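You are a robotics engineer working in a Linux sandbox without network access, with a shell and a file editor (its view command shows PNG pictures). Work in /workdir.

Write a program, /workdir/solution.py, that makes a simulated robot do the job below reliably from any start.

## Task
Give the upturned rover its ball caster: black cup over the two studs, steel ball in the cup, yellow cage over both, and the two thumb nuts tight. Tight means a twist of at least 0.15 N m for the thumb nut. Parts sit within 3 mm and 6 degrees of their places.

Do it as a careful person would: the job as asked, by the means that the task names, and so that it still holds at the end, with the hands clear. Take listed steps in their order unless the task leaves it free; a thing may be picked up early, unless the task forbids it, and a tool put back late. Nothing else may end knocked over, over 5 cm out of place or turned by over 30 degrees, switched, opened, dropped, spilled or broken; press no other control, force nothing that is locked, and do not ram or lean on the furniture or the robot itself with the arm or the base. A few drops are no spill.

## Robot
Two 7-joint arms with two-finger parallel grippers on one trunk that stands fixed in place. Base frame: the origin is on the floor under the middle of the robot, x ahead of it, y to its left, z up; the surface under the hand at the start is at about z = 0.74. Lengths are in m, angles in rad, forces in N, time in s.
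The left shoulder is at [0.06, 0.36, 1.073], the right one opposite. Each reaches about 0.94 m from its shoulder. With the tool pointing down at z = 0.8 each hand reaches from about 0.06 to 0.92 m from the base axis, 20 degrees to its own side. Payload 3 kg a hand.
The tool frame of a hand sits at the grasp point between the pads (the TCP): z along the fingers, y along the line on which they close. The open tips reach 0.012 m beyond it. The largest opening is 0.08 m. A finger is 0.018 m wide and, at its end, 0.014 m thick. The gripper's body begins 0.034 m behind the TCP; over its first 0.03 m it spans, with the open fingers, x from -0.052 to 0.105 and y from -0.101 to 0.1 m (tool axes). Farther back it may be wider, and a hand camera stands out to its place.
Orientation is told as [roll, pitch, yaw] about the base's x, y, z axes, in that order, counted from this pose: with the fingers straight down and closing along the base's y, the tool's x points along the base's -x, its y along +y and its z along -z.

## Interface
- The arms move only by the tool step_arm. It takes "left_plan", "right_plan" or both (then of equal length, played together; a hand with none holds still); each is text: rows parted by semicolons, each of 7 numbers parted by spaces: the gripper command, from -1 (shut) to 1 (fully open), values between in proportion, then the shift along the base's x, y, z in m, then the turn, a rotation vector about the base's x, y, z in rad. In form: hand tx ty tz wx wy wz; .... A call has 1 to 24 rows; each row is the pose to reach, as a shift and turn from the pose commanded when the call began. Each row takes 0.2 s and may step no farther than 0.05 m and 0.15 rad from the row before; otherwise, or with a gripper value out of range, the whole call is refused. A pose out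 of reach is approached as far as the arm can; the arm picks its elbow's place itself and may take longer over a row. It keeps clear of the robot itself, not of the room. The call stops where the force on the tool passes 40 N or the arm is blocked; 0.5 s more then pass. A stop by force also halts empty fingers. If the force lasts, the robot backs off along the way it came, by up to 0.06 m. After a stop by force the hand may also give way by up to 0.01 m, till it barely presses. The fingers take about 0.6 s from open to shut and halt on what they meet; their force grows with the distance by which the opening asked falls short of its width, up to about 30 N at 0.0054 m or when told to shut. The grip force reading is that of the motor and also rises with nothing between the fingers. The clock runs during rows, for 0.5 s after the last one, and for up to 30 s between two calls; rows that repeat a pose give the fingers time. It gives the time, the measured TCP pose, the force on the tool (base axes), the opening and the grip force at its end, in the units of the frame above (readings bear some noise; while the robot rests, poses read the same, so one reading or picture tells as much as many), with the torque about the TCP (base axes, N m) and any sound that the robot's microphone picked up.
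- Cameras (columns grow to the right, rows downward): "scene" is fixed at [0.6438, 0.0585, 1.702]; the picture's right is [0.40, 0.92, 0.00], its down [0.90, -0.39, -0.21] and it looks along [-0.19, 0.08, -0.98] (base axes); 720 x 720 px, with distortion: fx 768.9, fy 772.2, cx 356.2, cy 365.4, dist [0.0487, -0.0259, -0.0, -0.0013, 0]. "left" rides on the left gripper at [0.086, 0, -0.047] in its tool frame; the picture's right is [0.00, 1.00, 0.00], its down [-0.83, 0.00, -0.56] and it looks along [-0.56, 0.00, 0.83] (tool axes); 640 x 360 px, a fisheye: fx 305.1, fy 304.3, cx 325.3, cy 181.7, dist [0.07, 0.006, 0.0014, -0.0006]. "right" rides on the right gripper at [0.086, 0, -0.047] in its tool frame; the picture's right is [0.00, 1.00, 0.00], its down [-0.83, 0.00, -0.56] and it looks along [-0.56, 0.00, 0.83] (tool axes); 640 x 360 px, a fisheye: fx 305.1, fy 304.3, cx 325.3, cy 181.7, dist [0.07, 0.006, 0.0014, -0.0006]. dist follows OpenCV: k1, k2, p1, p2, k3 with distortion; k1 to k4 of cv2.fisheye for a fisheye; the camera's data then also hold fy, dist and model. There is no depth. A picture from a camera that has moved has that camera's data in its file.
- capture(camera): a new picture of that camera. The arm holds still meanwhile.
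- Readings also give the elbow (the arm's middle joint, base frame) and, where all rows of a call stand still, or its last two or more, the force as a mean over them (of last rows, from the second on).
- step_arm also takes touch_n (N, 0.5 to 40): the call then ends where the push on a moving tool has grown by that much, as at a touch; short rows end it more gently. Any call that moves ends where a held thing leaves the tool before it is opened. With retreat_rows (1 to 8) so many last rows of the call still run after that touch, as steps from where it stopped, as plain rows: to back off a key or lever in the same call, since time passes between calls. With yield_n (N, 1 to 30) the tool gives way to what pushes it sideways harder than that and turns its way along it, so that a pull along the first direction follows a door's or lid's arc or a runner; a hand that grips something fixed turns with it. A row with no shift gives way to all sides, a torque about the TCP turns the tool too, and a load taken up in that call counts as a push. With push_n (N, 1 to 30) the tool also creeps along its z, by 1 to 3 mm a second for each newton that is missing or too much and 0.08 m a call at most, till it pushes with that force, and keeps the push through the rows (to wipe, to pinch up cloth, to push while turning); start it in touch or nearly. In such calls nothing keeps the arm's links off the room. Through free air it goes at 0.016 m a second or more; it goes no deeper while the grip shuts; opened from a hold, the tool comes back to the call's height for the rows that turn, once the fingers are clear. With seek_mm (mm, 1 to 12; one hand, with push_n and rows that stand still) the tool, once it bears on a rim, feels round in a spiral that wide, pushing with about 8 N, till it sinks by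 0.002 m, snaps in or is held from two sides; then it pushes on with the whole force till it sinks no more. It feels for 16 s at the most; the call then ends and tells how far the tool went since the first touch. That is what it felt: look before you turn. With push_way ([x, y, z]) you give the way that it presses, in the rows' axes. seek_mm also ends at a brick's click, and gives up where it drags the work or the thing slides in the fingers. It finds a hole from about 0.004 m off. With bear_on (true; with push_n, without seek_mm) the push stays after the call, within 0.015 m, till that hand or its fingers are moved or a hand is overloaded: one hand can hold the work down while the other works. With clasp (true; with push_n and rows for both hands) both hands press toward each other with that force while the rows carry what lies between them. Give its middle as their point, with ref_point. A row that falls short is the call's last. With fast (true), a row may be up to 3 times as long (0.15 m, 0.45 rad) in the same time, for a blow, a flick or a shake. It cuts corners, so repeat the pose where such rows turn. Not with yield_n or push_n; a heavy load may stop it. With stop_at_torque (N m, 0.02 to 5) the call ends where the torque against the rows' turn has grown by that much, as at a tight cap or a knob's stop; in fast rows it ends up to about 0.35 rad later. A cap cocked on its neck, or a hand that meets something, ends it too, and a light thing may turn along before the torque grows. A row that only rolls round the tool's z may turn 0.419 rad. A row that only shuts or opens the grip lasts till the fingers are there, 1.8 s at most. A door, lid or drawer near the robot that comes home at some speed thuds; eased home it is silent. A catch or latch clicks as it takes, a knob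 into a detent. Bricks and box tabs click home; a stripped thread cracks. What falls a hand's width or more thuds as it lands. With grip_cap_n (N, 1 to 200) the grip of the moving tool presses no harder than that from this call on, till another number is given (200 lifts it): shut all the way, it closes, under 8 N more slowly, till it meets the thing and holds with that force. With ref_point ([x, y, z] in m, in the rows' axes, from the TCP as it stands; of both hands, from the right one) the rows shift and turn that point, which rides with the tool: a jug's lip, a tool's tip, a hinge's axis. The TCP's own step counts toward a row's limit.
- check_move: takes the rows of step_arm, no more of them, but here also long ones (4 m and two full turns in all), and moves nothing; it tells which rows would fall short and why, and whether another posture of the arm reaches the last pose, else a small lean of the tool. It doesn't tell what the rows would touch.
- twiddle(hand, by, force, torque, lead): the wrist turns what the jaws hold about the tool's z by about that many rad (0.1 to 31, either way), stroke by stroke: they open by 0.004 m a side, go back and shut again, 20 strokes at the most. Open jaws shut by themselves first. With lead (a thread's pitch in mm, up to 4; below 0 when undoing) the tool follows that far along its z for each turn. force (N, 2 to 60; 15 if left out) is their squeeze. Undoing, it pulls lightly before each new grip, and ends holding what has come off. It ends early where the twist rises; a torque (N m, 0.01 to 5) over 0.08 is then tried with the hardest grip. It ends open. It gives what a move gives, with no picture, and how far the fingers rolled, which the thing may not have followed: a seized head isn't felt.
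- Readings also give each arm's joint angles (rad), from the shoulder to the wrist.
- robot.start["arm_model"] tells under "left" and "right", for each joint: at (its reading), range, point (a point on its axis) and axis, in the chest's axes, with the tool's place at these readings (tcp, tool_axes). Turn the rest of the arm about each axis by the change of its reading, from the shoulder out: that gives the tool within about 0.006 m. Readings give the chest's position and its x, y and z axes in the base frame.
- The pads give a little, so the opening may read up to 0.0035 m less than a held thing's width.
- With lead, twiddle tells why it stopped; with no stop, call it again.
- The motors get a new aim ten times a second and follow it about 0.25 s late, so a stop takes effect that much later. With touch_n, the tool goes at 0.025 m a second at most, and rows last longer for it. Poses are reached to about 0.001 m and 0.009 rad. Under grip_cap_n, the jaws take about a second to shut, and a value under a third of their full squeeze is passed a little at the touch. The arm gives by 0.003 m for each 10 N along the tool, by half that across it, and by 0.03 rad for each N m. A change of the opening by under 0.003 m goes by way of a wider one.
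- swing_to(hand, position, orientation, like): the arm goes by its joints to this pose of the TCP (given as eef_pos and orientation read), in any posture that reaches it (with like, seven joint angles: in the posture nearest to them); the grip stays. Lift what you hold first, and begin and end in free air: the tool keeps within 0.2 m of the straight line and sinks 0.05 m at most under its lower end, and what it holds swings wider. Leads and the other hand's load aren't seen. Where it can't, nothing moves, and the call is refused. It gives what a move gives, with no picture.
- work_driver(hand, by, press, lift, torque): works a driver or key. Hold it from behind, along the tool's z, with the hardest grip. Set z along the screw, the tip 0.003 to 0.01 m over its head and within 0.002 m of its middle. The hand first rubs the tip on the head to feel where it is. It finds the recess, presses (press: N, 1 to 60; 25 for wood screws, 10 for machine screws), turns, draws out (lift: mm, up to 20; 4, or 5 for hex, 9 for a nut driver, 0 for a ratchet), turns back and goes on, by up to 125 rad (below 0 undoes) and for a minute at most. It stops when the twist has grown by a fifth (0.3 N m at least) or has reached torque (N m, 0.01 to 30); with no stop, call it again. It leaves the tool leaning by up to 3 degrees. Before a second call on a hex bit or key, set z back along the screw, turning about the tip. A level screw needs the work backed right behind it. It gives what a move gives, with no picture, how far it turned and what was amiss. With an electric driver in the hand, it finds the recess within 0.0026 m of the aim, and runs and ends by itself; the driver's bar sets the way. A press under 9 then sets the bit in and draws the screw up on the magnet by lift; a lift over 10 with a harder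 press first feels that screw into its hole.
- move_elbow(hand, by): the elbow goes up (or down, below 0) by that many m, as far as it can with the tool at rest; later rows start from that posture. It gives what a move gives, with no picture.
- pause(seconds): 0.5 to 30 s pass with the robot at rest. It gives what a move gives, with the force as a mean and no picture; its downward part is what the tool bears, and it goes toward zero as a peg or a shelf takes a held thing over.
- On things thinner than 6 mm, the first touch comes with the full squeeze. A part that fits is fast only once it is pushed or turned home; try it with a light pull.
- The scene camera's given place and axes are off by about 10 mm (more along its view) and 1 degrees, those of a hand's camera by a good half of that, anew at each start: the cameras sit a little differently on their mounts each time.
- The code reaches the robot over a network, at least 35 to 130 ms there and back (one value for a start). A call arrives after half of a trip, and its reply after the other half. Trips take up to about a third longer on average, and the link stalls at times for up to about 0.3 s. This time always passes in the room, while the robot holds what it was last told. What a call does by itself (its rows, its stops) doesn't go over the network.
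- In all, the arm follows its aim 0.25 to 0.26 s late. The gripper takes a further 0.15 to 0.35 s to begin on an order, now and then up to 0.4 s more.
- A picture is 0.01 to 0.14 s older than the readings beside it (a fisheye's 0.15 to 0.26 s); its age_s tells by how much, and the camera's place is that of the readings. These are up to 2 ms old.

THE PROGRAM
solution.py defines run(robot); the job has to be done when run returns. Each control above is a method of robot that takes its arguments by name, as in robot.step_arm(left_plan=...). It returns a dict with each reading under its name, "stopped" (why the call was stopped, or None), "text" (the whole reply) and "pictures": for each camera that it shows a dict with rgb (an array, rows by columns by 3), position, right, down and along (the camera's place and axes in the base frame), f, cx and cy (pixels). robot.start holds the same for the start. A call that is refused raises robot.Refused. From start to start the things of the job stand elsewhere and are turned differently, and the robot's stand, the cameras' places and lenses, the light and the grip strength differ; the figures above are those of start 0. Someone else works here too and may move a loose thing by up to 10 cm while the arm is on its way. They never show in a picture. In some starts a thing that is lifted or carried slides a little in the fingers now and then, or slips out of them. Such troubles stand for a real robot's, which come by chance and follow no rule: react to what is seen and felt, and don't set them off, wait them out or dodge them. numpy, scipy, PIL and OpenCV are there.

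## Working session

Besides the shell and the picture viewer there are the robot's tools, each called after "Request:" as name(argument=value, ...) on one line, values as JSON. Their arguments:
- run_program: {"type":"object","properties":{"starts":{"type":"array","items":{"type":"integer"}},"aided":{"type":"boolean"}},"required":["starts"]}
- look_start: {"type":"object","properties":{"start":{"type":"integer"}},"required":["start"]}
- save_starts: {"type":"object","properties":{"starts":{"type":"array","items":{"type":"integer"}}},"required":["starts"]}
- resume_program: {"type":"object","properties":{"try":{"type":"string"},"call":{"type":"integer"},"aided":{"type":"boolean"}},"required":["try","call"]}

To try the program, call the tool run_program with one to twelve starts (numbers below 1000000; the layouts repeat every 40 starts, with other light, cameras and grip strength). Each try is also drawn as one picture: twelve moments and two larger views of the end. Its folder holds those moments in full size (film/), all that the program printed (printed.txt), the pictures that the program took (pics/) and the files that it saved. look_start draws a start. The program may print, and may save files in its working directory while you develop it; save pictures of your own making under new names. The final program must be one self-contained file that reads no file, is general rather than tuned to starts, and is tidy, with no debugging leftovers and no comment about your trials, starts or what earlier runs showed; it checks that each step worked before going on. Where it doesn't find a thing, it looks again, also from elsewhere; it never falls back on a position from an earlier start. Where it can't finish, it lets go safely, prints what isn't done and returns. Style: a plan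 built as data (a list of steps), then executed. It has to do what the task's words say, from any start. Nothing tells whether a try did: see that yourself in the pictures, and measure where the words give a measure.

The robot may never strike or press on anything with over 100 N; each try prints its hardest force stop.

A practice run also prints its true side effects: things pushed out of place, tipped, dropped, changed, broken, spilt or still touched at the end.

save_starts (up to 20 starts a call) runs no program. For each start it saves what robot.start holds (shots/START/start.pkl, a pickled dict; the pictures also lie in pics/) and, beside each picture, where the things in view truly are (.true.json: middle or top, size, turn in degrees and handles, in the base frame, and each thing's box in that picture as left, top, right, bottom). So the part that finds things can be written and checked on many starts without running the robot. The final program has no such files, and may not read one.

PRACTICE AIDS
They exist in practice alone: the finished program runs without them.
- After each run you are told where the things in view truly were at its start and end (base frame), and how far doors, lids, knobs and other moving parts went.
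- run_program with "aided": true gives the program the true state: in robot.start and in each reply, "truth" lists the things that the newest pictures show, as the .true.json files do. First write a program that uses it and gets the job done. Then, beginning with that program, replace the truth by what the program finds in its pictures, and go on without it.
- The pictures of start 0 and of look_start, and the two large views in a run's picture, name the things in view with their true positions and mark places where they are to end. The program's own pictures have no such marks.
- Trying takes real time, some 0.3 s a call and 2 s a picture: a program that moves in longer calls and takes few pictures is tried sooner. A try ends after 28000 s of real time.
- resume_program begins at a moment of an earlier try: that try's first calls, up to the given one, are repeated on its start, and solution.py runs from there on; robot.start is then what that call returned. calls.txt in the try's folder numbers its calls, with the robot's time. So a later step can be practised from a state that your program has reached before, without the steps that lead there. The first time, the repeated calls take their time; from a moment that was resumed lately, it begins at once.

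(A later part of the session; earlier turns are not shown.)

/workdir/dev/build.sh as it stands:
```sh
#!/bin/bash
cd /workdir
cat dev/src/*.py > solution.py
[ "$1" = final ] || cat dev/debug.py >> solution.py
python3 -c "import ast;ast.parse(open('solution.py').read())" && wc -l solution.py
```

```bash
cd /workdir; cat dev/src/d_hand.py dev/src/e_choose.py
```

```text
# ---------------------------------------------------------------- moving a hand

ROW_SHIFT, ROW_TURN, ROW_ROLL, MOST_ROWS = 0.035, 0.14, 0.4, 20
TRAVEL_Z = 0.88
SHUT = 0.0
WIDTH_TOLERANCE = 0.004
HANGING_FORCE = 3.5

# The wrist lies this far up the tool and off its axis, and the arm holds it this far at most.
WRIST_HEIGHT, WRIST_OFFSET, ARM_LENGTH = 0.22, 0.088, 0.718
LEAST_SPARE_REACH = 0.008
WRIST_MIDDLE, WRIST_RANGE = 0.8, 2.6
PARKED_JOINTS = [-0.19, -0.73, 0.0, 2.7, 0.0, 1.17, -0.19]
CAMERA_PLACE, CAMERA_TILT = np.array([-0.086, 0.0, 0.047]), 0.594


class Hand:
    """One arm with its gripper and camera."""

    def __init__(self, robot, name):
        self.robot, self.name = robot, name
        self.side = 1 if name == "left" else -1
        self.readings = robot.start
        self.aim = self.pose
        self.opening = FULL_OPENING
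        self.mount = Mount()
        self.held = None
        self.held_width = None
        self.grip = None
        self.put_back_at = None

    def reading(self, key):
        return self.readings[f"{self.name}_{key}"]

    @property
    def pose(self):
        return Pose(self.reading("eef_pos"),
                    Rotation.from_euler("xyz", self.reading("orientation")).as_matrix())

    @property
    def width(self):
        return self.reading("grip_width")

    @property
    def winding(self):
        """The largest turn of the shoulder, the upper arm or the forearm about its own axis."""
        return max(abs(angle) for angle in self.reading("joint angles")[:5:2])

    def holds(self, width):
        return abs(self.width - width) < WIDTH_TOLERANCE

    def outward(self, point):
        return bearing(point - SHOULDER[self.name])

    def spare_reach(self, points, up=UP):
        """How much farther the arm could stretch with its grasp point at these points."""
        span = points + WRIST_HEIGHT * up - SHOULDER[self.name]
        along = span @ up
        across = np.linalg.norm(span - np.multiply.outer(along, up), axis=-1)
        return ARM_LENGTH - np.hypot(across - WRIST_OFFSET, along)

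    def wrist_turn(self, pose):
        """How far the last joint is from the middle of its range."""
        return wrap(pose.yaw - self.outward(pose.origin) + self.side * WRIST_MIDDLE)

    def reaches(self, pose, sweep=0.0):
        return (self.spare_reach(pose.origin, pose.axes[:, 2]) > LEAST_SPARE_REACH
                and abs(self.wrist_turn(pose)) + sweep < WRIST_RANGE)

    def within_reach(self, pose, spare):
        """The pose, drawn toward the shoulder as far as needed."""
        lack = max(0.0, spare - self.spare_reach(pose.origin, pose.axes[:, 2]))
        return pose.shifted(-lack * heading(self.outward(pose.origin)))

    def path(self, goal, row_shift, row_turn):
        """Poses from the present aim to the goal, turning the way that the wrist can."""
        ends = []
        for pose in (self.aim, goal):
            yaw = self.outward(pose.origin) - self.side * WRIST_MIDDLE + self.wrist_turn(pose)
            ends.append(np.array([*pose.origin, yaw,
                                  *rotation_vector(rotation(-yaw * UP) @ pose.axes)]))
        change = ends[1] - ends[0]
        count = int(max(np.linalg.norm(change[:3]) / row_shift,
                        (abs(change[3]) + np.linalg.norm(change[4:])) / row_turn)) + 1
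        return [self.within_reach(Pose(way[:3], rotation(way[3] * UP) @ rotation(way[4:])), 0.004)
                for way in np.linspace(*ends, count + 1)[1:]]

    def play(self, rows, **options):
        """Run rows of (opening, pose) and tell why they were stopped, if they were."""
        numbers = [[2 * opening / FULL_OPENING - 1, *(pose.origin - self.aim.origin),
                    *rotation_vector(pose.axes @ self.aim.axes.T)] for opening, pose in rows]
        plan = ";".join(" ".join(f"{number:.5f}" for number in row) for row in numbers)
        self.readings = self.robot.step_arm(**{f"{self.name}_plan": plan}, **options)
        self.opening, self.aim = rows[-1]
        if self.readings["stopped"]:
            self.aim = self.pose
        if self.held and not self.holds(self.held_width):
            raise Setback(f"the {self.held.kind} slipped out")
        return self.readings["stopped"]

    def follow(self, goal, row_shift=ROW_SHIFT, row_turn=ROW_TURN, **options):
        rows = [(self.opening, pose) for pose in self.path(goal, row_shift, row_turn)]
        for first in range(0, len(rows), MOST_ROWS):
            stopped = self.play(rows[first:first + MOST_ROWS], **options)
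            if stopped:
                return stopped
        return None

    def misses(self, goal, shift, turn):
        return (np.linalg.norm(self.pose.origin - goal.origin) > shift
                or np.linalg.norm(rotation_vector(self.pose.axes @ goal.axes.T)) > turn)

    def move(self, goal):
        """Go through free air."""
        for _ in range(3):
            stopped = self.follow(goal)
            if stopped:
                raise Setback(f"the {self.name} hand was stopped: {stopped}")
            if not self.misses(goal, 0.006, 0.05):
                return
            self.settle()
            if not self.misses(goal, 0.006, 0.05):
                return
            self.aim = self.pose
        raise Setback(f"the {self.name} hand does not get to its goal")

    def feel(self, goal, force=4.0):
        """Go slowly, and tell whether a touch ended the move."""
        return bool(self.follow(goal, row_shift=0.005, touch_n=force))

    def touch(self, goal, force=4.0):
        """Creep toward something that is expected in the way, and tell whether it was met."""
        return bool(self.follow(goal, row_shift=0.002, touch_n=force))

    def settle(self):
        self.readings = self.robot.pause(seconds=0.5)
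        self.aim = self.aim.nudged(0.5 * np.concatenate(
            [self.aim.to_local(self.pose.origin),
             rotation_vector(self.aim.axes.T @ self.pose.axes)]))

    def home_in(self, goal):
        """Trim the hand's pose onto a goal that is close by."""
        for _ in range(4):
            self.settle()
            if not self.misses(goal, 0.0006, 0.008):
                return
            self.move(goal)

    def is_low(self):
        return self.aim.origin[2] < TRAVEL_Z - 0.02

    def is_caught(self):
        """Lift the held part a little; if something hangs on it, lower it again."""
        start = self.aim
        self.follow(start.shifted(0.012 * UP))
        if self.reading("force")[2] > -HANGING_FORCE:
            return False
        self.follow(start)
        return True

    def rise(self):
        if self.is_low():
            if self.held and self.is_caught():
                raise Setback(f"the {self.held.kind} is caught")
            self.move(Pose(at_height(self.aim.origin, TRAVEL_Z), self.aim.axes))

    def travel(self, goal):
        self.rise()
        if self.misses(goal, 0.002, 0.02):
            self.move(goal)

    def set_opening(self, opening):
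        self.play([(opening, self.aim)])

    def look(self):
        self.settle()
        picture = self.robot.capture(camera=self.name)["pictures"][self.name]
        return View(picture, self.mount).without(self.pose, finger_solids(self.width))

    def vantage(self, point, height, turn=0.0, leans=(0.4, 0.2, 0.0)):
        """A pose that has the point in mid-picture, from as nearly above as the arm allows."""
        yaw = self.outward(point) + turn
        for lean in leans:
            eye = point + height * (UP - np.tan(CAMERA_TILT - lean - 0.08) * heading(yaw))
            pose = Pose.turned(eye, yaw, lean) @ Pose(-CAMERA_PLACE)
            pose = Pose(at_height(pose.origin, max(pose.origin[2], TRAVEL_Z)), pose.axes)
            if self.spare_reach(pose.origin, pose.axes[:, 2]) > 0.02:
                break
        return self.within_reach(pose, 0.02)

    def park(self):
        """Go aside, where the arm has room to unwind."""
        goal = Pose([0.38, 0.42 * self.side, 1.08])
        self.rise()
        if self.misses(goal, 0.006, 0.05):
            self.follow(goal)
        if self.winding > 0.5 and self.pose.origin[2] > TRAVEL_Z + 0.04:
            self.readings = self.robot.swing_to(hand=self.name, position=goal.origin.tolist(),
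                                                orientation=[0.0, 0.0, 0.0], like=PARKED_JOINTS)
            self.aim = self.pose if self.readings["stopped"] else goal
        if self.misses(goal, 0.02, 0.1):
            self.move(goal)


# ---------------------------------------------------------------- choosing grasps and places

# The height of the grasp point over a part's underside, and the part's width there.
Hold = namedtuple("Hold", "height width")
HOLDS = {"cup": Hold(0.020, 2 * BOSS["cup"].radius), "cage": Hold(0.023, 2 * BOSS["cage"].radius),
         "ball": Hold(0.018, 2 * BALL_RADIUS), "nut": Hold(0.014, 2 * NUT_RADIUS)}
FINGER_PLAY = 0.011
LEANS = (0.0, 0.2, -0.2, 0.4, -0.32, 0.55)
RIGHTING_ROLL = 0.9
PALM_POINTS = np.concatenate([solid_points(solid, 0.008) for solid in PALM])

# Costs count the millimetres by which a hand lacks its margin from other things.
HAND_MARGIN = 0.006
RELAY_COST, DECK_COST = 3.5, 6.0

# With a push, the hand does not shut round the part but shifts by that much.
Grasp = namedtuple("Grasp", "cost hand pose direct push", defaults=[None])


def grasp_pose(part, turn, lean):
    """The hand round the part, raised so that a leaning fingertip comes no lower."""
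    pose = part.pose @ Pose.turned((HOLDS[part.kind].height - 0.006) * UP, turn, lean)
    rise = 0.0 if part.kind == "ball" else 0.009 * abs(np.sin(lean))
    return (pose @ Pose(0.006 * UP)).shifted(rise * UP)


class Surroundings:
    """What a hand has to keep clear of while it holds a part on the table."""

    def __init__(self, part, things, ground, span):
        self.ground, self.span = ground, span
        self.others = [thing for thing in things if thing is not part]
        fingers = finger_solids(HOLDS[part.kind].width + FINGER_PLAY)
        self.points = np.concatenate([PALM_POINTS, *(solid_points(one, 0.005) for one in fingers)])
        sole = fingers[0]._replace(half_x=0.011, half_y=0.010, top=fingers[0].bottom)
        self.tips = np.array([solid_points(sole, 0.002) * (1, side, 1) for side in (-1, 1)])

    def gap(self, pose, things):
        """How far the hand keeps from these things, up to its margin."""
        points = pose.to_world(self.points)
        return min([HAND_MARGIN] + [thing.distance(points, with_space_below=True).min()
                                    for thing in things
                                    if flat_distance(thing.position, pose.origin) < 0.33])

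    def crowding(self, pose):
        palm, gap = pose.to_world(PALM_POINTS), self.gap(pose, self.others)
        tips = self.ground.under(pose.to_world(self.tips)).mean(axis=1).max()
        palm_in_clutter = self.ground.under(palm - 0.003 * UP).sum()
        too_low = max(0.0, TABLE_Z + 0.025 - palm[:, 2].min())
        astray = max(0.0, self.span[0] - palm[:, 1].min(), palm[:, 1].max() - self.span[1])
        return (1000 * (HAND_MARGIN - gap) + 22 * tips + 1.2 * np.sqrt(palm_in_clutter)
                + 150 * too_low + 100 * astray)


def awkwardness(hand, pose):
    spare = hand.spare_reach(pose.origin, pose.axes[:, 2])
    return 80 * max(0.0, 0.025 - spare) + 0.15 * abs(wrap(pose.yaw - hand.outward(pose.origin)))


def resemblance(pose, failed):
    """The cost of holding the hand as it was held when it met something."""
    return sum(3.0 * ramp(abs(pose.axes[:, 1] @ other.axes[:, 1]), 0.7, 1.0)
               + 3.0 * ramp(pose.axes[:, 0] @ other.axes[:, 0], 0.7, 1.0) for other in failed)


def best_grasp(part, hands, placers, surroundings, failed=(), relay_cost=RELAY_COST, leans=LEANS):
    """The cheapest way to pick the part up; it is direct if that hold can also fit the part."""
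    grasps = []
    for lean in leans:
        for turn in YAWS:
            pose = grasp_pose(part, turn, lean)
            able = [hand for hand in hands if hand.reaches(pose)]
            if not able:
                continue
            cost = surroundings.crowding(pose) + 2.5 * abs(lean) + resemblance(pose, failed)
            if part.kind in PLATES:
                cost += 3.0 * min(abs(np.sin(turn)), 0.6)
            for hand in able:
                direct = hand in placers and (lean == 0.0 or part.kind == "ball")
                relays = 0 if direct else 1 if hand in placers else 1.1
                grasps.append(Grasp(cost + awkwardness(hand, pose) + relay_cost * relays,
                                    hand, pose, direct))
    return min(grasps, key=lambda grasp: grasp.cost, default=None)


def best_righting_grasp(plate, hands, surroundings, failed):
    """A grasp of the boss of a plate on its edge that leaves the hand room to roll it over."""
    boss = plate.pose.to_world((HOLDS[plate.kind].height + 0.002) * UP)
    poses = [Pose.turned(boss, bearing(plate.pose.axes[:, 2]) + turn, lean) @ Pose(0.006 * UP)
             for turn, lean in ((np.pi, -RIGHTING_ROLL / 3), (0.0, 2 * RIGHTING_ROLL / 3))]
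    grasps = [Grasp(surroundings.crowding(pose) + resemblance(pose, failed)
                    + awkwardness(hand, pose), hand, pose, False)
              for pose in poses for hand in hands if hand.reaches(pose)]
    return min(grasps, key=lambda grasp: grasp.cost, default=None)


def free_places(part, receiver, surroundings):
    """Some bare spots that bring the part within the receiving hand's reach, or nearer to it."""
    ground = surroundings.ground
    points = ground.grid.points(TABLE_Z + BOARD_HEIGHT / 2)[::4, ::4].reshape(-1, 3)
    spine = np.linspace(-0.05, 0.05, 5) if part.kind in PLATES else np.zeros(1)
    gap = np.min([other.distance(points, with_space_below=True)
                  for other in surroundings.others if other.kind in ("rover", "cage")], axis=0)
    spare = receiver.spare_reach(points + 0.015 * UP)
    cost = (400 * np.maximum(0.0, 0.02 - spare) + 40 * np.maximum(0.0, 0.08 - gap)
            + 60 * np.maximum(0.0, 0.06 - ground.grid.read(ground.inland, points))
            + 3 * np.linalg.norm(points - part.position, axis=1))
    cost[spare < min(LEAST_SPARE_REACH, receiver.spare_reach(part.position) + 0.03)] = np.inf
    places = [(DECK_COST, Pose(middle(other), other.pose.axes)) for other in surroundings.others
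              if other.kind == "rover" and part.kind != "ball"]
    for yaw in YAWS[:12:2] if part.kind in PLATES else [0.0]:
        room = ground.grid.read(ground.room, points[:, None] + spine[:, None] * heading(yaw)).min(1)
        costs = np.where(room > 0.027, cost + 150 * np.maximum(0.0, 0.04 - room), np.inf)
        for _ in range(8 if part.kind in PLATES else 30):
            best = costs.argmin()
            if np.isfinite(costs[best]):
                places.append((costs[best], Pose.turned(points[best], yaw)))
                costs[np.linalg.norm(points - points[best], axis=1) < 0.025] = np.inf
    return sorted(places, key=lambda place: place[0])


def best_set_down(part, grasp, receiver, surroundings):
    """The pose in which the grasping hand should leave the part for an easy, upright hold.

    A plate that lay on its side is left leaning on its lower edge, and sinks flat from there.
    """
    grip = grasp.pose.inverse() @ part.pose
    if part.on_its_side:
        edge = Pose([0.0, -PLATE_HALF_WIDTH, 0.0])
        grip = grip @ edge.nudged([0, 0, 0, RIGHTING_ROLL - part.pose.slant, 0, 0]) @ edge.inverse()
    best_cost, best_pose = np.inf, None
    for cost, place in free_places(part, receiver, surroundings):
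        if cost >= best_cost:
            break
        poses = [place @ Pose.turned(np.zeros(3), turn) @ grip.inverse()
                 for turn in (YAWS[::12] if part.kind in PLATES else YAWS)]
        options = [(surroundings.crowding(pose) + awkwardness(grasp.hand, pose), pose)
                   for pose in poses if grasp.hand.reaches(pose)]
        if options:
            giving, pose = min(options, key=lambda option: option[0])
            taking = best_grasp(Thing(part.kind, place), [receiver], [receiver], surroundings,
                                leans=[0.0])
            cost += giving + (taking.cost if taking else 2 * RELAY_COST)
            if cost < best_cost:
                best_cost, best_pose = cost, pose
    return best_pose


def best_tipping(nut, hands, surroundings, failed):
    """A hand round a nut on its rim, and its push along the nut's axis and slightly up."""
    centre = nut.pose.to_world(NUT_HEIGHT / 2 * UP)
    ground, grasps = surroundings.ground, []
    for way in (nut.pose.axes[:, 2], -nut.pose.axes[:, 2]):
        room, push = ground.grid.read(ground.room, centre + 0.02 * way), 0.028 * way + 0.008 * UP
        for turn in (np.pi / 2, -np.pi / 2):
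            pose = Pose.turned(centre + (FINGERTIP + 0.003) * UP, bearing(way) + turn)
            cost = (surroundings.crowding(pose) + surroundings.crowding(pose.shifted(push))
                    + resemblance(pose, failed) - 300 * min(room, 0.02))
            grasps += [Grasp(cost + awkwardness(hand, pose), hand, pose, True, push)
                       for hand in hands if hand.reaches(pose) and hand.reaches(pose.shifted(push))]
    return min(grasps, key=lambda grasp: grasp.cost, default=None)


def best_rover_shift(rover, hands, things, ground, away_from=None):
    """A short slide over bare table that leaves both studs within reach and a part clear."""
    footprint = rover.pose.to_world(np.concatenate(
        [solid_points(solid._replace(bottom=-DECK_HEIGHT, top=-DECK_HEIGHT), 0.008)
         for solid in (DECK, *WHEELS)]))
    corners = rover.pose.to_world(solid_points(DECK, 0.2))
    studs = rover.pose.to_world([(x, 0.0, STUD_HEIGHT) for x in (-STUD_X, 0.0, STUD_X)])
    least_inland = min(0.0, ground.grid.read(ground.inland, corners).min())
    best_cost, best_shift = np.inf, None
    for shift in Grid.around(np.zeros(2), 0.14, 0.01).points(0.0).reshape(-1, 3):
        spare = np.max([hand.spare_reach(studs + shift) for hand in hands], axis=0).min()
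        inland = ground.grid.read(ground.inland, corners + shift).min()
        if spare < LEAST_SPARE_REACH + 0.008 or inland < least_inland:
            continue
        swept = np.concatenate([footprint + shift / 2, footprint + shift])
        swept = swept[rover.distance(swept, with_space_below=True) > 0.005]
        gap = min([1.0] + [thing.distance(swept).min(initial=1.0) for thing in things])
        cost = (30 * np.linalg.norm(shift) + 150 * max(0.0, 0.025 - spare)
                + 0.2 * ground.under(swept + 0.002 * UP).sum() + 30 * max(0.0, 0.06 - gap))
        if away_from:
            cost += 150 * max(0.0, 0.10 - away_from.distance(footprint + shift).min())
        if gap > 0.008 and cost < best_cost:
            best_cost, best_shift = cost, shift
    return best_shift
```

```bash
cd /workdir; head -c 29000 dev/src/f_job.py
```

```text
# ---------------------------------------------------------------- keeping track of things

SEARCH_AREA = np.array([0.38, -0.45]), np.array([1.05, 0.55])
SEARCH_POINTS = [(0.62, 0.05), (0.62, 0.30), (0.62, -0.22), (0.82, 0.22), (0.80, -0.10)]
PARTS = {"cup": 1, "ball": 1, "cage": 1, "nut": 2}
CLOSE_LOOK, WIDE_LOOK = 0.25, 0.36
MOVED_AT_MOST, SURVEY_ERROR = 0.14, 0.045

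# The left hand's poses for calibrating its camera; those of the right hand are mirrored.
Look = namedtuple("Look", "turn aside height leans")
CALIBRATION_LOOKS = [Look(0.0, 0.0, 0.27, (0.4, 0.2, 0.0)), Look(1.0, 0.09, 0.20, (0.3, 0.0)),
                     Look(0.0, -0.11, 0.24, (0.3, 0.0)), Look(-1.1, -0.09, 0.20, (0.3, 0.0)),
                     Look(-0.1, 0.0, 0.15, (0.0,))]

# Where each part belongs in the rover's frame; a nut, until it is turned, rests on its thread.
Place = namedtuple("Place", "kind origin")
BALL_SEAT, NUT_START, NUT_SEAT = 0.0197, 0.0175, 2 * PLATE_THICKNESS
PLACES = {"cup": Place("cup", (0.0, 0.0, 0.0)),
          "ball": Place("ball", (0.0, 0.0, BALL_SEAT)),
          "cage": Place("cage", (0.0, 0.0, PLATE_THICKNESS)),
          "first nut": Place("nut", (-STUD_X, 0.0, NUT_START)),
          "second nut": Place("nut", (STUD_X, 0.0, NUT_START))}


class Bench:
    """The hands, and what they have seen of the rover and the parts.

    A kind of part has strayed once one was lost; the place where that happened is kept.
    """

    def __init__(self, robot):
        self.robot = robot
        self.hands = [Hand(robot, "left"), Hand(robot, "right")]
        self.rover = None
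        self.loose = []
        self.fitted = []
        self.strayed = {}
        self.doubted = []
        self.mirages = []
        self.picked_at = []
        self.span = None
        self.rover_shift = np.zeros(3)

    def place_pose(self, name):
        return self.rover.pose @ Pose(PLACES[name].origin)

    def things(self, but=None):
        fitted = [Thing(PLACES[name].kind, self.place_pose(name)) for name in self.fitted]
        return [thing for thing in (self.rover, *self.loose, *fitted) if thing and thing is not but]

    def nearest_hand(self, point):
        return max(self.hands, key=lambda hand: hand.spare_reach(point))

    def hands_for(self, name):
        point = self.place_pose(name).origin + HOLDS[PLACES[name].kind].height * UP
        return [hand for hand in self.hands if hand.spare_reach(point) > LEAST_SPARE_REACH + 0.002]

    def make_way_for(self, hand):
        for other in self.hands:
            if other is not hand:
                other.park()

    def take_up(self, hand):
        """Make this hand the working one."""
        self.make_way_for(hand)
        if hand.winding > 1.6 and not hand.held:
            hand.park()
        if not hand.mount.calibrated:
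            self.calibrate(hand)

    def calibrate(self, hand):
        """Learn how the hand's camera sits from several views of the rover or of a plate."""
        plates = [part for part in self.loose if part.kind in PLATES - self.strayed.keys()]
        target = max([self.rover, *plates],
                     key=lambda thing: hand.spare_reach(middle(thing))
                     + (0.12 if thing is self.rover else 0.0))
        others, height = self.things(but=target), target.position[2]
        views, apparent = [], []
        for look in CALIBRATION_LOOKS:
            turn = hand.side * look.turn
            left = heading(hand.outward(middle(target)) + turn + np.pi / 2)
            point = middle(target) + hand.side * look.aside * left
            hand.travel(hand.vantage(point, look.height, turn, look.leans))
            view = hand.look()
            pose = recognise(target, view, MOVED_AT_MOST, others, FREE)
            if pose:
                if flat_distance(pose.origin, target.position) > 0.03:
                    views, apparent = [], []
                target.pose = Pose.turned(at_height(pose.origin, height), pose.yaw)
                views.append(view)
                apparent.append(pose)
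        if len(views) < 3:
            self.survey()
            raise Setback(f"the {hand.name} camera has too few views of the {target.kind}")
        result = fit(target, views, LEVEL if target is self.rover else UPRIGHT, others,
                     apparent=apparent)
        if result.support < LEAST_SUPPORT[target.kind]:
            hand.mount.error = np.zeros(6)
            raise Setback(f"the {hand.name} camera's views of the {target.kind} disagree")
        target.pose, hand.mount.calibrated = result.pose, True

    def overviews(self, first_at=None):
        """The table from the scene camera, then from the hands at several places."""
        self.make_way_for(None)
        yield View(self.robot.capture(camera="scene")["pictures"]["scene"], Mount())
        for spot in SEARCH_POINTS if first_at is None else [first_at, *SEARCH_POINTS]:
            point = at_height(spot, TABLE_Z)
            hand = self.nearest_hand(point)
            self.make_way_for(hand)
            hand.travel(hand.vantage(point, WIDE_LOOK))
            yield hand.look()

    def new_sightings(self, kind, view):
        return new_sightings(kind, view, *SEARCH_AREA, self.things() + self.mirages,
                             kind in self.strayed)

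    def on_deck(self, part):
        return part is not self.rover and part.position[2] > self.rover.position[2] - 0.01

    def recognise(self, thing, view, radius):
        return recognise(thing, view, radius, self.things(but=thing) + self.mirages,
                         LEVEL if thing is self.rover else UPRIGHT,
                         thing.kind in self.strayed or self.on_deck(thing))

    def survey(self):
        """Find roughly where the rover and the loose parts are."""
        for view in self.overviews():
            found = sightings("rover", view, *SEARCH_AREA)
            if found and found[0].score > (0.6 if self.strayed else 0.8):
                break
        else:
            raise Setback("the rover is nowhere to be seen")
        self.rover = Thing("rover", found[0].pose)
        fitted = [PLACES[name].kind for name in self.fitted]
        self.loose = []
        for kind, count in PARTS.items():
            found = self.new_sightings(kind, view)
            self.loose += [Thing(kind, seen.pose) for seen in found[:count - fitted.count(kind)]]
        if self.span is None:
            across = [thing.position[1] for thing in self.things()]
            self.span = min(across) - 0.2, max(across) + 0.125

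    def examine(self, thing, hand):
        """Measure a thing from close by; the view, or None if the thing is not there."""
        self.take_up(hand)
        for _ in range(3):
            hand.travel(hand.vantage(middle(thing), CLOSE_LOOK))
            view = hand.look()
            pose = self.recognise(thing, view, MOVED_AT_MOST)
            if pose is None:
                return None
            moved, thing.pose = flat_distance(pose.origin, thing.position), pose
            if moved < SURVEY_ERROR:
                return view
        return None

    def locate_rover(self, hand=None):
        for _ in range(2):
            if self.examine(self.rover, hand or self.nearest_hand(middle(self.rover))):
                return
            self.survey()
        raise Setback("the rover does not show from close by")

    def locate_part(self, kind, near, placers):
        """A loose part of this kind, measured from close by, and the view of it."""
        def examined(part):
            able = [hand for hand in placers if hand.spare_reach(part.position) > -0.02]
            hand = able[0] if len(able) == 1 else self.nearest_hand(part.position)
            return self.examine(part, hand)

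        for part in sorted((part for part in self.loose if part.kind == kind),
                           key=lambda part: flat_distance(part.position, near)):
            view = examined(part)
            if view:
                return part, view
            self.loose = [other for other in self.loose if other is not part]
        self.locate_rover()
        for overview in self.overviews(self.strayed.get(kind)):
            for sighting in self.new_sightings(kind, overview)[:3]:
                part = Thing(kind, sighting.pose)
                view = examined(part)
                if view:
                    self.loose.append(part)
                    return part, view
        self.strayed.setdefault(kind, near)
        self.mirages = []
        raise Setback(f"no {kind} is to be seen")

    def doubt(self, part):
        """What cannot be taken, time and again, may be something else; look at the rest first."""
        if part in self.loose and part in self.doubted:
            self.loose.remove(part)
            self.mirages.append(part)
        self.doubted.append(part)

    def rover_in(self, view):
        """The rover's pose in a view, if the view agrees with where it is believed to be."""
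        result = fit(self.rover, [view], LEVEL, self.things(but=self.rover))
        agrees = (result.support >= LEAST_SUPPORT["rover"]
                  and flat_distance(result.pose.origin, self.rover.position) < 0.008)
        return result.pose if agrees else None

    def trim_rover(self, view):
        """Trim the rover's pose by a view from above its studs; tell whether it showed there."""
        pose = self.rover_in(view)
        self.rover.pose = pose or self.rover.pose
        return pose is not None

    def ground(self, view, centre, measured=None):
        """Map the table in a view; parts that are not where they should show are forgotten."""
        for part in [part for part in self.loose if part is not measured]:
            around = view.project(part.position + 0.04 * heading(YAWS[::3]))
            if flat_distance(part.position, centre) < 0.3 and view.shows(around).all():
                pose = self.recognise(part, view, SURVEY_ERROR)
                if pose:
                    part.pose = pose
                else:
                    self.loose.remove(part)
        return Ground(view, centre, self.things(), self.picked_at, measured)

    def wide_ground(self, hand, centre, measured=None):
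        hand.travel(hand.vantage(at_height(centre, TABLE_Z), WIDE_LOOK))
        return self.ground(hand.look(), centre, measured)


# ---------------------------------------------------------------- picking and setting down

RELEASE_PLAY = 0.008
LAST_LOOK = 0.035
FARTHEST_MEETING, MEETING_Z = 0.68, 0.99


def shut_on(hand, part, grip):
    hand.set_opening(SHUT)
    if not hand.holds(HOLDS[part.kind].width):
        raise Setback(f"the fingers shut to {1000 * hand.width:.0f} mm on the {part.kind}")
    hand.held, hand.held_width = part, HOLDS[part.kind].width
    hand.grip = grip.shifted([0.0, -grip.origin[1], 0.0])


def release(hand):
    """Open just enough to let go."""
    hand.held = None
    hand.set_opening(min(FULL_OPENING, hand.width + RELEASE_PLAY))


def pick(bench, part, grasp, first_view):
    hand, pose = grasp.hand, grasp.pose
    bench.take_up(hand)
    hand.rise()
    hand.opening = HOLDS[part.kind].width + FINGER_PLAY
    way_out = LAST_LOOK * (pose if part.on_its_side else part.pose).axes[:, 2]
    above = pose.shifted(way_out)
    hand.move(Pose(at_height(above.origin, max(TRAVEL_Z, above.origin[2] + 0.025)), above.axes))
    if hand.feel(above):
        raise Blocked(f"the hand touched something on its way down to the {part.kind}", pose)

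    result = fit_to_grasp(part, [first_view, hand.look()], bench.things(but=part),
                          part.kind in bench.strayed)
    if (result.support < LEAST_SUPPORT[part.kind]
            or flat_distance(result.pose.origin, part.position) > 0.008):
        raise Setback(f"the {part.kind} is not where it was")
    pose = result.pose @ part.pose.inverse() @ pose
    part.pose = result.pose if part.kind in PLATES else Pose.turned(result.pose.origin, pose.yaw)

    hand.move(pose.shifted(way_out))
    if hand.feel(pose.shifted(way_out / 5)) or hand.touch(pose):
        if hand.pose.origin[2] > pose.origin[2] + 0.003:
            raise Blocked(f"the hand touched something beside the {part.kind}", pose)
        hand.move(hand.aim.shifted(0.002 * UP))
    shut_on(hand, part, hand.pose.inverse() @ part.pose)
    bench.loose.remove(part)
    bench.picked_at.append(part.position)
    hand.put_back_at = hand.pose
    hand.rise()


def measure_grip(hand, view):
    """Find how the part sits in the fingers now; give the hand's move that makes up for it."""
    kind, before = hand.held.kind, hand.grip
    if kind != "ball":
        result = fit_in_hand(Thing(kind, hand.pose @ hand.grip), view)
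        if result.support >= LEAST_SUPPORT[kind]:
            hand.grip = hand.pose.inverse() @ result.pose
    amends = before @ hand.grip.inverse()
    hand.put_back_at = hand.put_back_at @ amends
    return amends


def set_down(bench, hand, pose):
    """Lower the held part till the table bears it; if that is early, see whether it has slid."""
    for leeway in (0.01, 0.025):
        hand.travel(Pose(at_height(pose.origin, TRAVEL_Z), pose.axes))
        touched = (hand.feel(pose.shifted(0.012 * UP), force=3.0)
                   or hand.touch(pose.shifted(-0.008 * UP), force=3.0))
        if touched and hand.pose.origin[2] < pose.origin[2] + leeway:
            break
        hand.rise()
        pose = pose @ measure_grip(hand, hand.look())
    else:
        raise Setback(f"the {hand.held.kind} does not come to rest on the table")
    rest = hand.pose @ hand.grip
    hand.held.pose = Pose.turned(rest.origin, rest.yaw)
    bench.loose.append(hand.held)
    release(hand)
    hand.rise()


def tip_over(bench, grasp):
    """Lay down a nut that stands on its rim, by a push with the inside of a finger."""
    hand, pose = grasp.hand, grasp.pose
    bench.take_up(hand)
    hand.rise()
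    hand.opening = HOLDS["nut"].width + FINGER_PLAY
    hand.move(Pose(at_height(pose.origin, TRAVEL_Z), pose.axes))
    if hand.feel(pose) or hand.feel(pose.shifted(grasp.push)):
        raise Blocked("the hand touched something beside the nut on its rim", pose)
    hand.rise()


def fetch(bench, name):
    """Get the part for this place into a hand that can fit it, by way of the table if need be."""
    kind, pickers, failed = PLACES[name].kind, list(bench.hands), []
    made_room, relay_cost = False, RELAY_COST
    for _ in range(7):
        placers = bench.hands_for(name)
        if not placers:
            raise Setback(f"neither hand reaches the place of the {name}")
        part, view = bench.locate_part(kind, bench.place_pose(name).origin, placers)
        if flat_distance(part.position, middle(bench.rover)) < 0.25 and not bench.rover_in(view):
            bench.locate_rover()
        ground = bench.ground(view, part.position, part)
        surroundings = Surroundings(part, bench.things(), ground, bench.span)
        if not part.on_its_side:
            grasp = best_grasp(part, pickers, placers, surroundings, failed, relay_cost)
        elif kind in PLATES:
            grasp = best_righting_grasp(part, pickers, surroundings, failed)
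        else:
            grasp = best_tipping(part, pickers, surroundings, failed)
        if grasp is None:
            raise Setback(f"no hand can bring the {kind} to the rover")
        cramped = surroundings.gap(grasp.pose, [bench.rover]) < (HAND_MARGIN if failed else 0.001)
        if cramped and not bench.on_deck(part) and not made_room:
            made_room = True
            slide_rover_clear(bench, part)
            continue
        if not grasp.direct:
            receiver = grasp.hand if grasp.hand in placers else placers[0]
            rest = plan_relay(bench, grasp.hand, part, grasp, receiver)
            if rest is None:
                pickers.remove(grasp.hand)
                continue
        try:
            if grasp.push is not None:
                tip_over(bench, grasp)
                continue
            pick(bench, part, grasp, view)
        except Blocked as blocked:
            print(f"  {blocked}; choosing another grasp")
            failed.append(blocked.pose)
            grasp.hand.rise()
            continue
        except Setback:
            bench.doubt(part)
            raise
        if grasp.direct:
            return grasp.hand
        set_down(bench, grasp.hand, rest)
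        failed, relay_cost = [], relay_cost + RELAY_COST
    bench.doubt(part)
    raise Setback(f"no hand gets a good hold of the {kind}")


def plan_relay(bench, hand, part, grasp, receiver):
    """Look with a hand for a spot to leave the grasped part, for the receiver to take it up."""
    bench.take_up(hand)
    toward = heading(receiver.outward(part.position))
    lack = max(0.0, 0.08 - receiver.spare_reach(part.position))
    ground = bench.wide_ground(hand, part.position - lack * toward, part)
    surroundings = Surroundings(part, bench.things(), ground, bench.span)
    return best_set_down(part, grasp, receiver, surroundings)


def turn_over(bench, giver):
    """Pass the held nut to the other hand, which takes it from behind and lays it down."""
    nut = giver.held
    taker = next(hand for hand in bench.hands if hand is not giver)
    upright = Grasp(0.0, taker, grasp_pose(nut, 0.0, 0.0), direct=False)
    rest = plan_relay(bench, giver, nut, upright, giver)
    if rest is None:
        raise Setback("there is no free spot to lay the nut down")

    def facing(hand):
        return rotation([-hand.side * np.pi / 2, 0.0, 0.0]) @ rotation(np.pi / 4 * UP)

    over_the_table = [min(middle(bench.rover)[0], FARTHEST_MEETING), 0.0, MEETING_Z]
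    giver.travel(Pose(over_the_table, facing(giver)))
    giver.settle()
    grip = Pose(-HOLDS["nut"].height * UP)
    meeting = Pose(giver.pose.to_world(giver.grip.origin), facing(taker))
    meeting = meeting @ Pose(-NUT_HEIGHT * UP) @ grip.inverse()
    taker.opening = HOLDS["nut"].width + FINGER_PLAY
    try:
        taker.travel(meeting @ Pose(0.1 * UP))
        taker.home_in(meeting @ Pose(0.035 * UP))
        if taker.feel(meeting):
            raise Setback("the hands touch before the nut is between them")
        shut_on(taker, nut, grip)
        taker.put_back_at = rest
        release(giver)
    finally:
        empty = giver if taker.held else taker
        empty.set_opening(HOLDS["nut"].width + FINGER_PLAY)
        empty.move(empty.aim @ Pose(0.1 * UP))
        empty.park()
    set_down(bench, taker, rest)


# ---------------------------------------------------------------- sliding the rover

def slide_rover(bench, shift):
    """Take the rover by a motor and slide it over the table."""
    options = []
    for hand in bench.hands:
        for motor in MOTORS:
            for turn in (0.0, np.pi):
                hold = Pose.turned([motor.x, motor.y, MOTOR_HEIGHT - 0.003], turn)
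                ends = [(bench.rover.pose @ hold).shifted(part * shift) for part in (0, 1)]
                if all(hand.reaches(end) for end in ends):
                    options.append((sum(awkwardness(hand, end) for end in ends), hand, hold))
    if not options:
        raise Setback("neither hand reaches the rover's motors")
    _, hand, hold = min(options, key=lambda option: option[0])
    bench.locate_rover(hand)
    pose = bench.rover.pose @ hold
    hand.opening = 2 * MOTOR_HALF_Y + FINGER_PLAY
    hand.move(Pose(at_height(pose.origin, TRAVEL_Z), pose.axes))
    if hand.feel(pose):
        raise Setback("the hand touched something on its way down to the motor")
    hand.set_opening(SHUT)
    if not hand.holds(2 * MOTOR_HALF_Y):
        raise Setback("the fingers missed the rover's motor")
    start, goal = hand.pose.origin, hand.pose.shifted(shift + 0.001 * UP)
    for _ in range(3):
        if not hand.feel(goal, force=25.0):
            break
    travelled = at_height(hand.pose.origin - start, 0.0)
    bench.rover_shift += travelled
    bench.rover.pose = bench.rover.pose.shifted(travelled)
    release(hand)
    bench.locate_rover(hand)


def slide_rover_clear(bench, part=None):
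    """Slide the rover to where both studs are within reach, and away from the part if given."""
    hand = bench.nearest_hand(middle(bench.rover))
    bench.take_up(hand)
    ground = bench.wide_ground(hand, middle(bench.rover))
    shift = best_rover_shift(bench.rover, bench.hands, bench.loose, ground, part)
    if shift is None:
        raise Setback("there is no room to slide the rover")
    if np.linalg.norm(shift) > 0.005:
        slide_rover(bench, shift)


def draw_rover_near(bench):
    for _ in range(3):
        if all(bench.hands_for(name) for name in PLACES):
            return
        slide_rover_clear(bench)
    raise Setback("the rover's studs stay out of reach")


def put_rover_back(bench):
    for _ in range(3):
        if np.linalg.norm(bench.rover_shift) < 0.012:
            return
        slide_rover(bench, -0.9 * bench.rover_shift)
    raise Setback("the rover does not slide back")


# ---------------------------------------------------------------- fitting the parts

SEATED = {"cup": 0.002, "cage": 0.002, "nut": 0.003, "ball": 0.010}
STROKE = 0.8


def fitting_pose(bench, hand, name, turn):
    """The hand's pose that has the held part in its place."""
    return rolled(bench.place_pose(name), turn) @ hand.grip.inverse()


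def fitting_turn(bench, hand, name):
    """The turn of the held part on the rover that suits the wrist and gives the best view."""
    kind = PLACES[name].kind
    turns = YAWS[::12] if kind != "ball" else YAWS[::6]
    side = -np.sign(PLACES[name].origin[0])
    best_view = bench.rover.pose.axes[:, 0] * side if kind == "nut" else bench.rover.pose.axes[:, 1]
    options = []
    for turn in turns:
        pose = fitting_pose(bench, hand, name, turn)
        if hand.reaches(pose, STROKE if kind == "nut" else 0.0):
            options.append((awkwardness(hand, pose) - pose.axes[:, 0] @ best_view, turn))
    if not options:
        raise Setback(f"the {hand.name} hand does not reach the place of the {name}")
    return min(options)[1]


def line_up(bench, hand, name):
    """Hover over the place, measure part and rover together, and give the hand's goal."""
    def goal():
        return fitting_pose(bench, hand, name, turn)

    for _ in range(4):
        turn = fitting_turn(bench, hand, name)
        hover = Pose(at_height(goal().origin, TRAVEL_Z), goal().axes)
        hand.travel(hover)
        view = hand.look()
        measure_grip(hand, view)
        if not bench.trim_rover(view.without(hand.pose @ hand.grip, SOLIDS[hand.held.kind])):
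            if not bench.examine(bench.rover, hand):
                raise Setback("the rover is not where it was")
        elif not hand.misses(Pose(at_height(goal().origin, TRAVEL_Z), goal().axes), 0.006, 0.05):
            return goal()
    raise Setback(f"the {name} does not line up with the rover")


def press_home(hand, goal):
    """Press the held part down; where it stays on top of the studs, feel round for them."""
    kind = hand.held.kind

    def push_if_high(rows, **options):
        if hand.pose.origin[2] > goal.origin[2] + SEATED[kind]:
            hand.play([(SHUT, hand.aim)] * rows, push_n=8, **options)
            hand.aim = hand.pose

    touched = hand.touch(goal.shifted(-(SEATED[kind] + 0.002) * UP))
    if touched and kind != "ball":
        push_if_high(12)
        push_if_high(2, seek_mm=3)
    return touched


def seat(bench, hand, name):
    """Lower the held part onto its place."""
    kind, origin = PLACES[name]
    for _ in range(3):
        goal = line_up(bench, hand, name)
        clear = 0.005 + (SEATED[kind] if kind == "ball" else STUD_HEIGHT - origin[2])
        if not hand.feel(goal.shifted(clear * UP)):
            hand.home_in(goal.shifted(clear * UP))
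            touched = press_home(hand, goal)
            height = hand.pose.origin[2] - goal.origin[2]
            if touched and abs(height) < SEATED[kind]:
                return
            if kind == "nut" and height < -SEATED[kind]:
                raise WrongWayUp(f"the {name} does not take the thread; turning it over")
        print(f"  the {name} stopped {1000 * (hand.pose.origin[2] - goal.origin[2]):.1f} mm "
              "from its seat; lining it up again")
        hand.rise()
    raise Setback(f"the {name} does not go down to its seat")


def shows_in_place(bench, hand, name):
    """Look down on the rover and tell whether the part is in its place."""
    kind = PLACES[name].kind
    view = hand.look()
    if not bench.trim_rover(view):
        bench.locate_rover(hand)
        view = hand.look()
    place = bench.place_pose(name)
    if kind == "ball":
        return ball_shows_in_cup(view, place.origin)
    others = [thing for thing in bench.things() if thing.kind != kind]
    result = fit(Thing(kind, place), [view], LYING, others, reaches=(5, 3, 2, 2))
    return (result.support >= LEAST_SUPPORT[kind] and result.pose.slant < 0.06
            and np.linalg.norm(result.pose.origin - place.origin) < 0.003
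            and tinted_share(Thing(kind, place), view) > 0.25)


def fell_into_place(bench, name):
    """Whether a part that was lost is in its place; a nut, yellow on yellow, is felt for."""
    if PLACES[name].kind == "nut":
        return nut_gap(bench, *hover_over_stud(bench, name)) is not None
    hand = bench.hands_for(name)[0]
    bench.take_up(hand)
    hand.travel(hand.vantage(bench.place_pose(name).origin, 0.15))
    return shows_in_place(bench, hand, name)


def install(bench, name):
    """Fit a part and see that it is there; a nut is checked when it is turned."""
    kind = PLACES[name].kind
    if name in bench.fitted:
        return
    draw_rover_near(bench)
    if kind in bench.strayed and fell_into_place(bench, name):
        bench.fitted.append(name)
        return
    hand = fetch(bench, name)
    if kind == "ball":
        centre = hand.grip.to_world(BALL_RADIUS * UP)
        hand.grip = Pose(centre - BALL_RADIUS * UP)
    try:
        seat(bench, hand, name)
    except WrongWayUp:
        turn_over(bench, hand)
        raise
    bench.fitted.append(name)
    release(hand)
    hand.rise()
    if kind != "nut" and not shows_in_place(bench, hand, name):
        bench.fitted.remove(name)
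        bench.strayed[kind] = hand.pose.origin
        raise Setback(f"the {name} does not show in its place")


# ---------------------------------------------------------------- tightening the nuts

NUT_OPENING = 0.032
NUT_GRASP = NUT_SEAT + 0.0145
MOST_STROKES = 34
WANTED_TWIST, LEAST_TWIST = 0.25, 0.19


def twist(hand):
    return hand.reading("wrist_torque")[2]


def regrip(hand, pose):
    """Open, roll back to the pose and shut on the nut again."""
    back = hand.path(pose, ROW_SHIFT, ROW_ROLL)
    stopped = hand.play([(NUT_OPENING, hand.aim), *[(NUT_OPENING, way) for way in back],
                         (NUT_OPENING, pose), (SHUT, pose)])
    if stopped or not hand.holds(2 * NUT_RADIUS):
        raise Setback(f"the fingers do not find the nut ({stopped or 'nothing in them'})")


def run_down(hand, centre):
    """Turn the nut stroke by stroke until it resists."""
    for _ in range(MOST_STROKES):
        regrip(hand, rolled(centre, STROKE))
        stopped = hand.follow(rolled(centre, -STROKE), row_turn=ROW_ROLL, stop_at_torque=0.15)
        if stopped or twist(hand) > 0.12:
            return
    raise Setback("the nut turns without getting tight")


def snug_up(hand, centre):
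    """Turn on in small steps and give the greatest twist that the nut holds against."""
    regrip(hand, rolled(centre, STROKE - 0.1))
    twists, held = [0.0], 0.0
    for angle in np.arange(STROKE - 0.18, -STROKE, -0.08):
        hand.play([(SHUT, rolled(centre, angle))])
        twists.append(twist(hand))
        held = max(held, sorted(twists[-3:])[-2])
        if held >= WANTED_TWIST:
            break
    return held


def hover_over_stud(bench, name):
    """Bring a hand over the stud; give it and the pose in which it would turn the nut."""
    hand = min(bench.hands_for(name), key=lambda hand: hand.aim.origin[2])
    bench.take_up(hand)
    hand.rise()
    hand.grip, hand.opening = Pose([0.0, 0.0, NUT_START - NUT_GRASP]), NUT_OPENING
    for _ in range(2):
        turn = fitting_turn(bench, hand, name)
        pose = fitting_pose(bench, hand, name, turn)
        hand.move(Pose(at_height(pose.origin, TRAVEL_Z), pose.axes))
        if bench.trim_rover(hand.look()):
            return hand, fitting_pose(bench, hand, name, turn)
        bench.locate_rover(hand)
    raise Setback("the rover is not where it was")


def nut_gap(bench, hand, centre):
    """Feel with the fingertips how far a nut stands above the cage, if there is one."""
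    top = bench.rover.position[2] + NUT_SEAT + NUT_HEIGHT + FINGERTIP
    hand.move(Pose(at_height(centre.origin, top + 0.014), centre.axes))
    hand.set_opening(0.012)
    touched = hand.touch(Pose(at_height(centre.origin, top - 0.004), centre.axes), force=3.0)
    gap = hand.pose.origin[2]
```

```bash
cd /workdir; tail -c +29001 dev/src/f_job.py
```

```text
 - top
    hand.rise()
    return gap if touched else None


def tighten(bench, name):
    install(bench, name)
    draw_rover_near(bench)
    hand, centre = hover_over_stud(bench, name)
    for pose in (centre.shifted(0.025 * UP), centre):
        if hand.feel(pose):
            raise Setback(f"the hand touched something on its way down to the {name}")
        hand.home_in(pose)
    centre = hand.aim
    hand.set_opening(SHUT)
    if hand.width < 2 * NUT_RADIUS - WIDTH_TOLERANCE:
        bench.fitted.remove(name)
        bench.strayed["nut"] = centre.origin
        raise Setback(f"the {name} is not on its stud")
    for _ in range(3):
        run_down(hand, centre)
        held = snug_up(hand, centre)
        if held >= LEAST_TWIST:
            break
    hand.set_opening(NUT_OPENING)
    hand.move(centre)
    gap = nut_gap(bench, hand, centre)
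    if gap is None or gap > 0.002 or held < LEAST_TWIST:
        raise Setback(f"the {name} is not tight")
    print(f"  the {name} holds against {held:.2f} N m, {1000 * gap:.1f} mm above the cage")


# ---------------------------------------------------------------- the job

Step = namedtuple("Step", "what action arguments")
ATTEMPTS = 10


def find_things(bench):
    bench.survey()
    bench.locate_rover()


def clear_hands(bench):
    bench.make_way_for(None)


def make_plan():
    return [
        Step("find the rover and the parts", find_things, ()),
        Step("put the cup over the studs", install, ("cup",)),
        Step("put the ball in the cup", install, ("ball",)),
        Step("put the cage over both", install, ("cage",)),
        Step("put the first nut on its stud", install, ("first nut",)),
        Step("tighten the first nut", tighten, ("first nut",)),
        Step("put the second nut on its stud", install, ("second nut",)),
        Step("tighten the second nut", tighten, ("second nut",)),
    ]


def make_ending():
    """What is done in any case, also when the job could not be finished."""
    return [
        Step("let go", let_go, ()),
        Step("leave the rover where it stood", put_rover_back, ()),
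        Step("take the hands away", clear_hands, ()),
    ]


def let_go(bench):
    """Empty both hands without dropping anything, and raise them."""
    for hand in bench.hands:
        hand.settle()
        hand.aim = hand.pose
        part = hand.held
        if part and hand.holds(hand.held_width) and not (hand.is_low() and hand.is_caught()):
            set_down(bench, hand, hand.put_back_at)
        elif part:
            bench.strayed[part.kind], hand.held = hand.pose.origin, None
        if hand.opening == SHUT:
            release(hand)
        hand.rise()


def carry_out(bench, step):
    """Try a step till it has worked, letting go after any fault; tell whether it has worked."""
    print(step.what)
    for attempt in range(ATTEMPTS):
        try:
            if attempt:
                let_go(bench)
            step.action(bench, *step.arguments)
            return True
        except Exception as fault:
            print(f"  {fault}")
    return False


def run(robot):
    bench = Bench(robot)
    left_to_do = make_plan()
    while left_to_do and carry_out(bench, left_to_do[0]):
        left_to_do.pop(0)
    left_to_do += [step for step in make_ending() if not carry_out(bench, step)]
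    if left_to_do:
        print("Not done: " + "; ".join(step.what for step in left_to_do))
    else:
        print("The caster is fitted and both nuts are tight.")
```

```bash
cd /workdir; cp solution.py dev/final_049.py; cp -r dev/src dev/src_bak_049; dev/build.sh
```

```text
2190 solution.py
```

Request:
run_program(starts=[1022], aided=true)

```text
start 1022: the program ran to its end; ended at 603 s after 347 calls; force stops 0; side effects: none; picture: runs/050_start1022/film.png
truly, at the start (base frame, m): upturned rover middle [0.602, -0.111, 0.787], turned -13.0 degrees; caster cup middle [0.65, 0.27, 0.757], turned -90.0 degrees; steel ball middle [0.702, 0.059, 0.753], turned -97.0 degrees; caster cage middle [0.548, 0.25, 0.763], turned -90.0 degrees; thumb nut middle [0.468, 0.136, 0.746], turned 158.0 degrees; thumb nut middle [0.493, 0.359, 0.746], turned -53.0 degrees; eject button middle [0.741, 0.521, 1.014], slid to -0.0 (shut 0.0, open 0.002); disc tray middle [0.808, 0.582, 1.036], slid to 0.0 (shut 0.0, open 0.14); programming lead plug middle [0.731, 0.619, 0.968], turned -90.0 degrees; caster parts board middle [0.59, 0.21, 0.745], turned -90.0 degrees; tower power button middle [0.741, 0.58, 0.854], slid to -0.0 (shut 0.0, open 0.002); memory stick middle [0.734, 0.384, 0.744], turned -70.0 degrees; model wheel middle [0.794, -0.15, 0.755], turned -58.0 degrees; nine-hole beam middle [0.76, -0.31, 0.745], turned -28.0 degrees; fifteen-hole beam middle [0.778, 0.284, 0.749], turned -88.0 degrees; wheels tray middle [0.82, -0.15, 0.76], turned -90.0 degrees
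truly, at the end (base frame, m): upturned rover middle [0.6, -0.111, 0.787], turned -15.0 degrees; caster cup middle [0.586, -0.165, 0.802], turned -15.0 degrees; steel ball middle [0.586, -0.165, 0.822], turned -69.0 degrees; caster cage middle [0.586, -0.166, 0.814], turned -15.0 degrees; thumb nut middle [0.535, -0.152, 0.808], turned 122.0 degrees; thumb nut middle [0.636, -0.179, 0.808], turned -50.0 degrees; main mouse middle [0.616, 0.574, 0.761], turned -48.0 degrees; hard mouse pad middle [0.587, 0.593, 0.741], turned -87.0 degrees; main mouse second button middle [0.646, 0.581, 0.767], slid to -0.0 (shut 0.0, open 0.001)
truly, parts that move: eject button slides from 0 (shut) to 2 (open) mm: -0 at the start, -0 to -0 on the way, -0 at the end; disc tray slides from 0 (shut) to 140 (open) mm: 0 at the start, 0 to 0 on the way, 0 at the end; tower power button slides from 0 (shut) to 2 (open) mm: -0 at the start, -0 to -0 on the way, -0 at the end; main mouse main button slides from 0 (shut) to 1 (open) mm: -0 at the start, -0 to -0 on the way, -0 at the end; main mouse wheel turns from 0 (shut) to 360 (open) degrees: -0 at the start, -0 to -0 on the way, -0 at the end; main mouse second button slides from 0 (shut) to 1 (open) mm: -0 at the start, -0 to -0 on the way, -0 at the end
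  the first nut holds against 0.30 N m, -0.0 mm above the cage
  the second nut holds against 0.45 N m, 0.1 mm above the cage
The caster is fitted and both nuts are tight.
```

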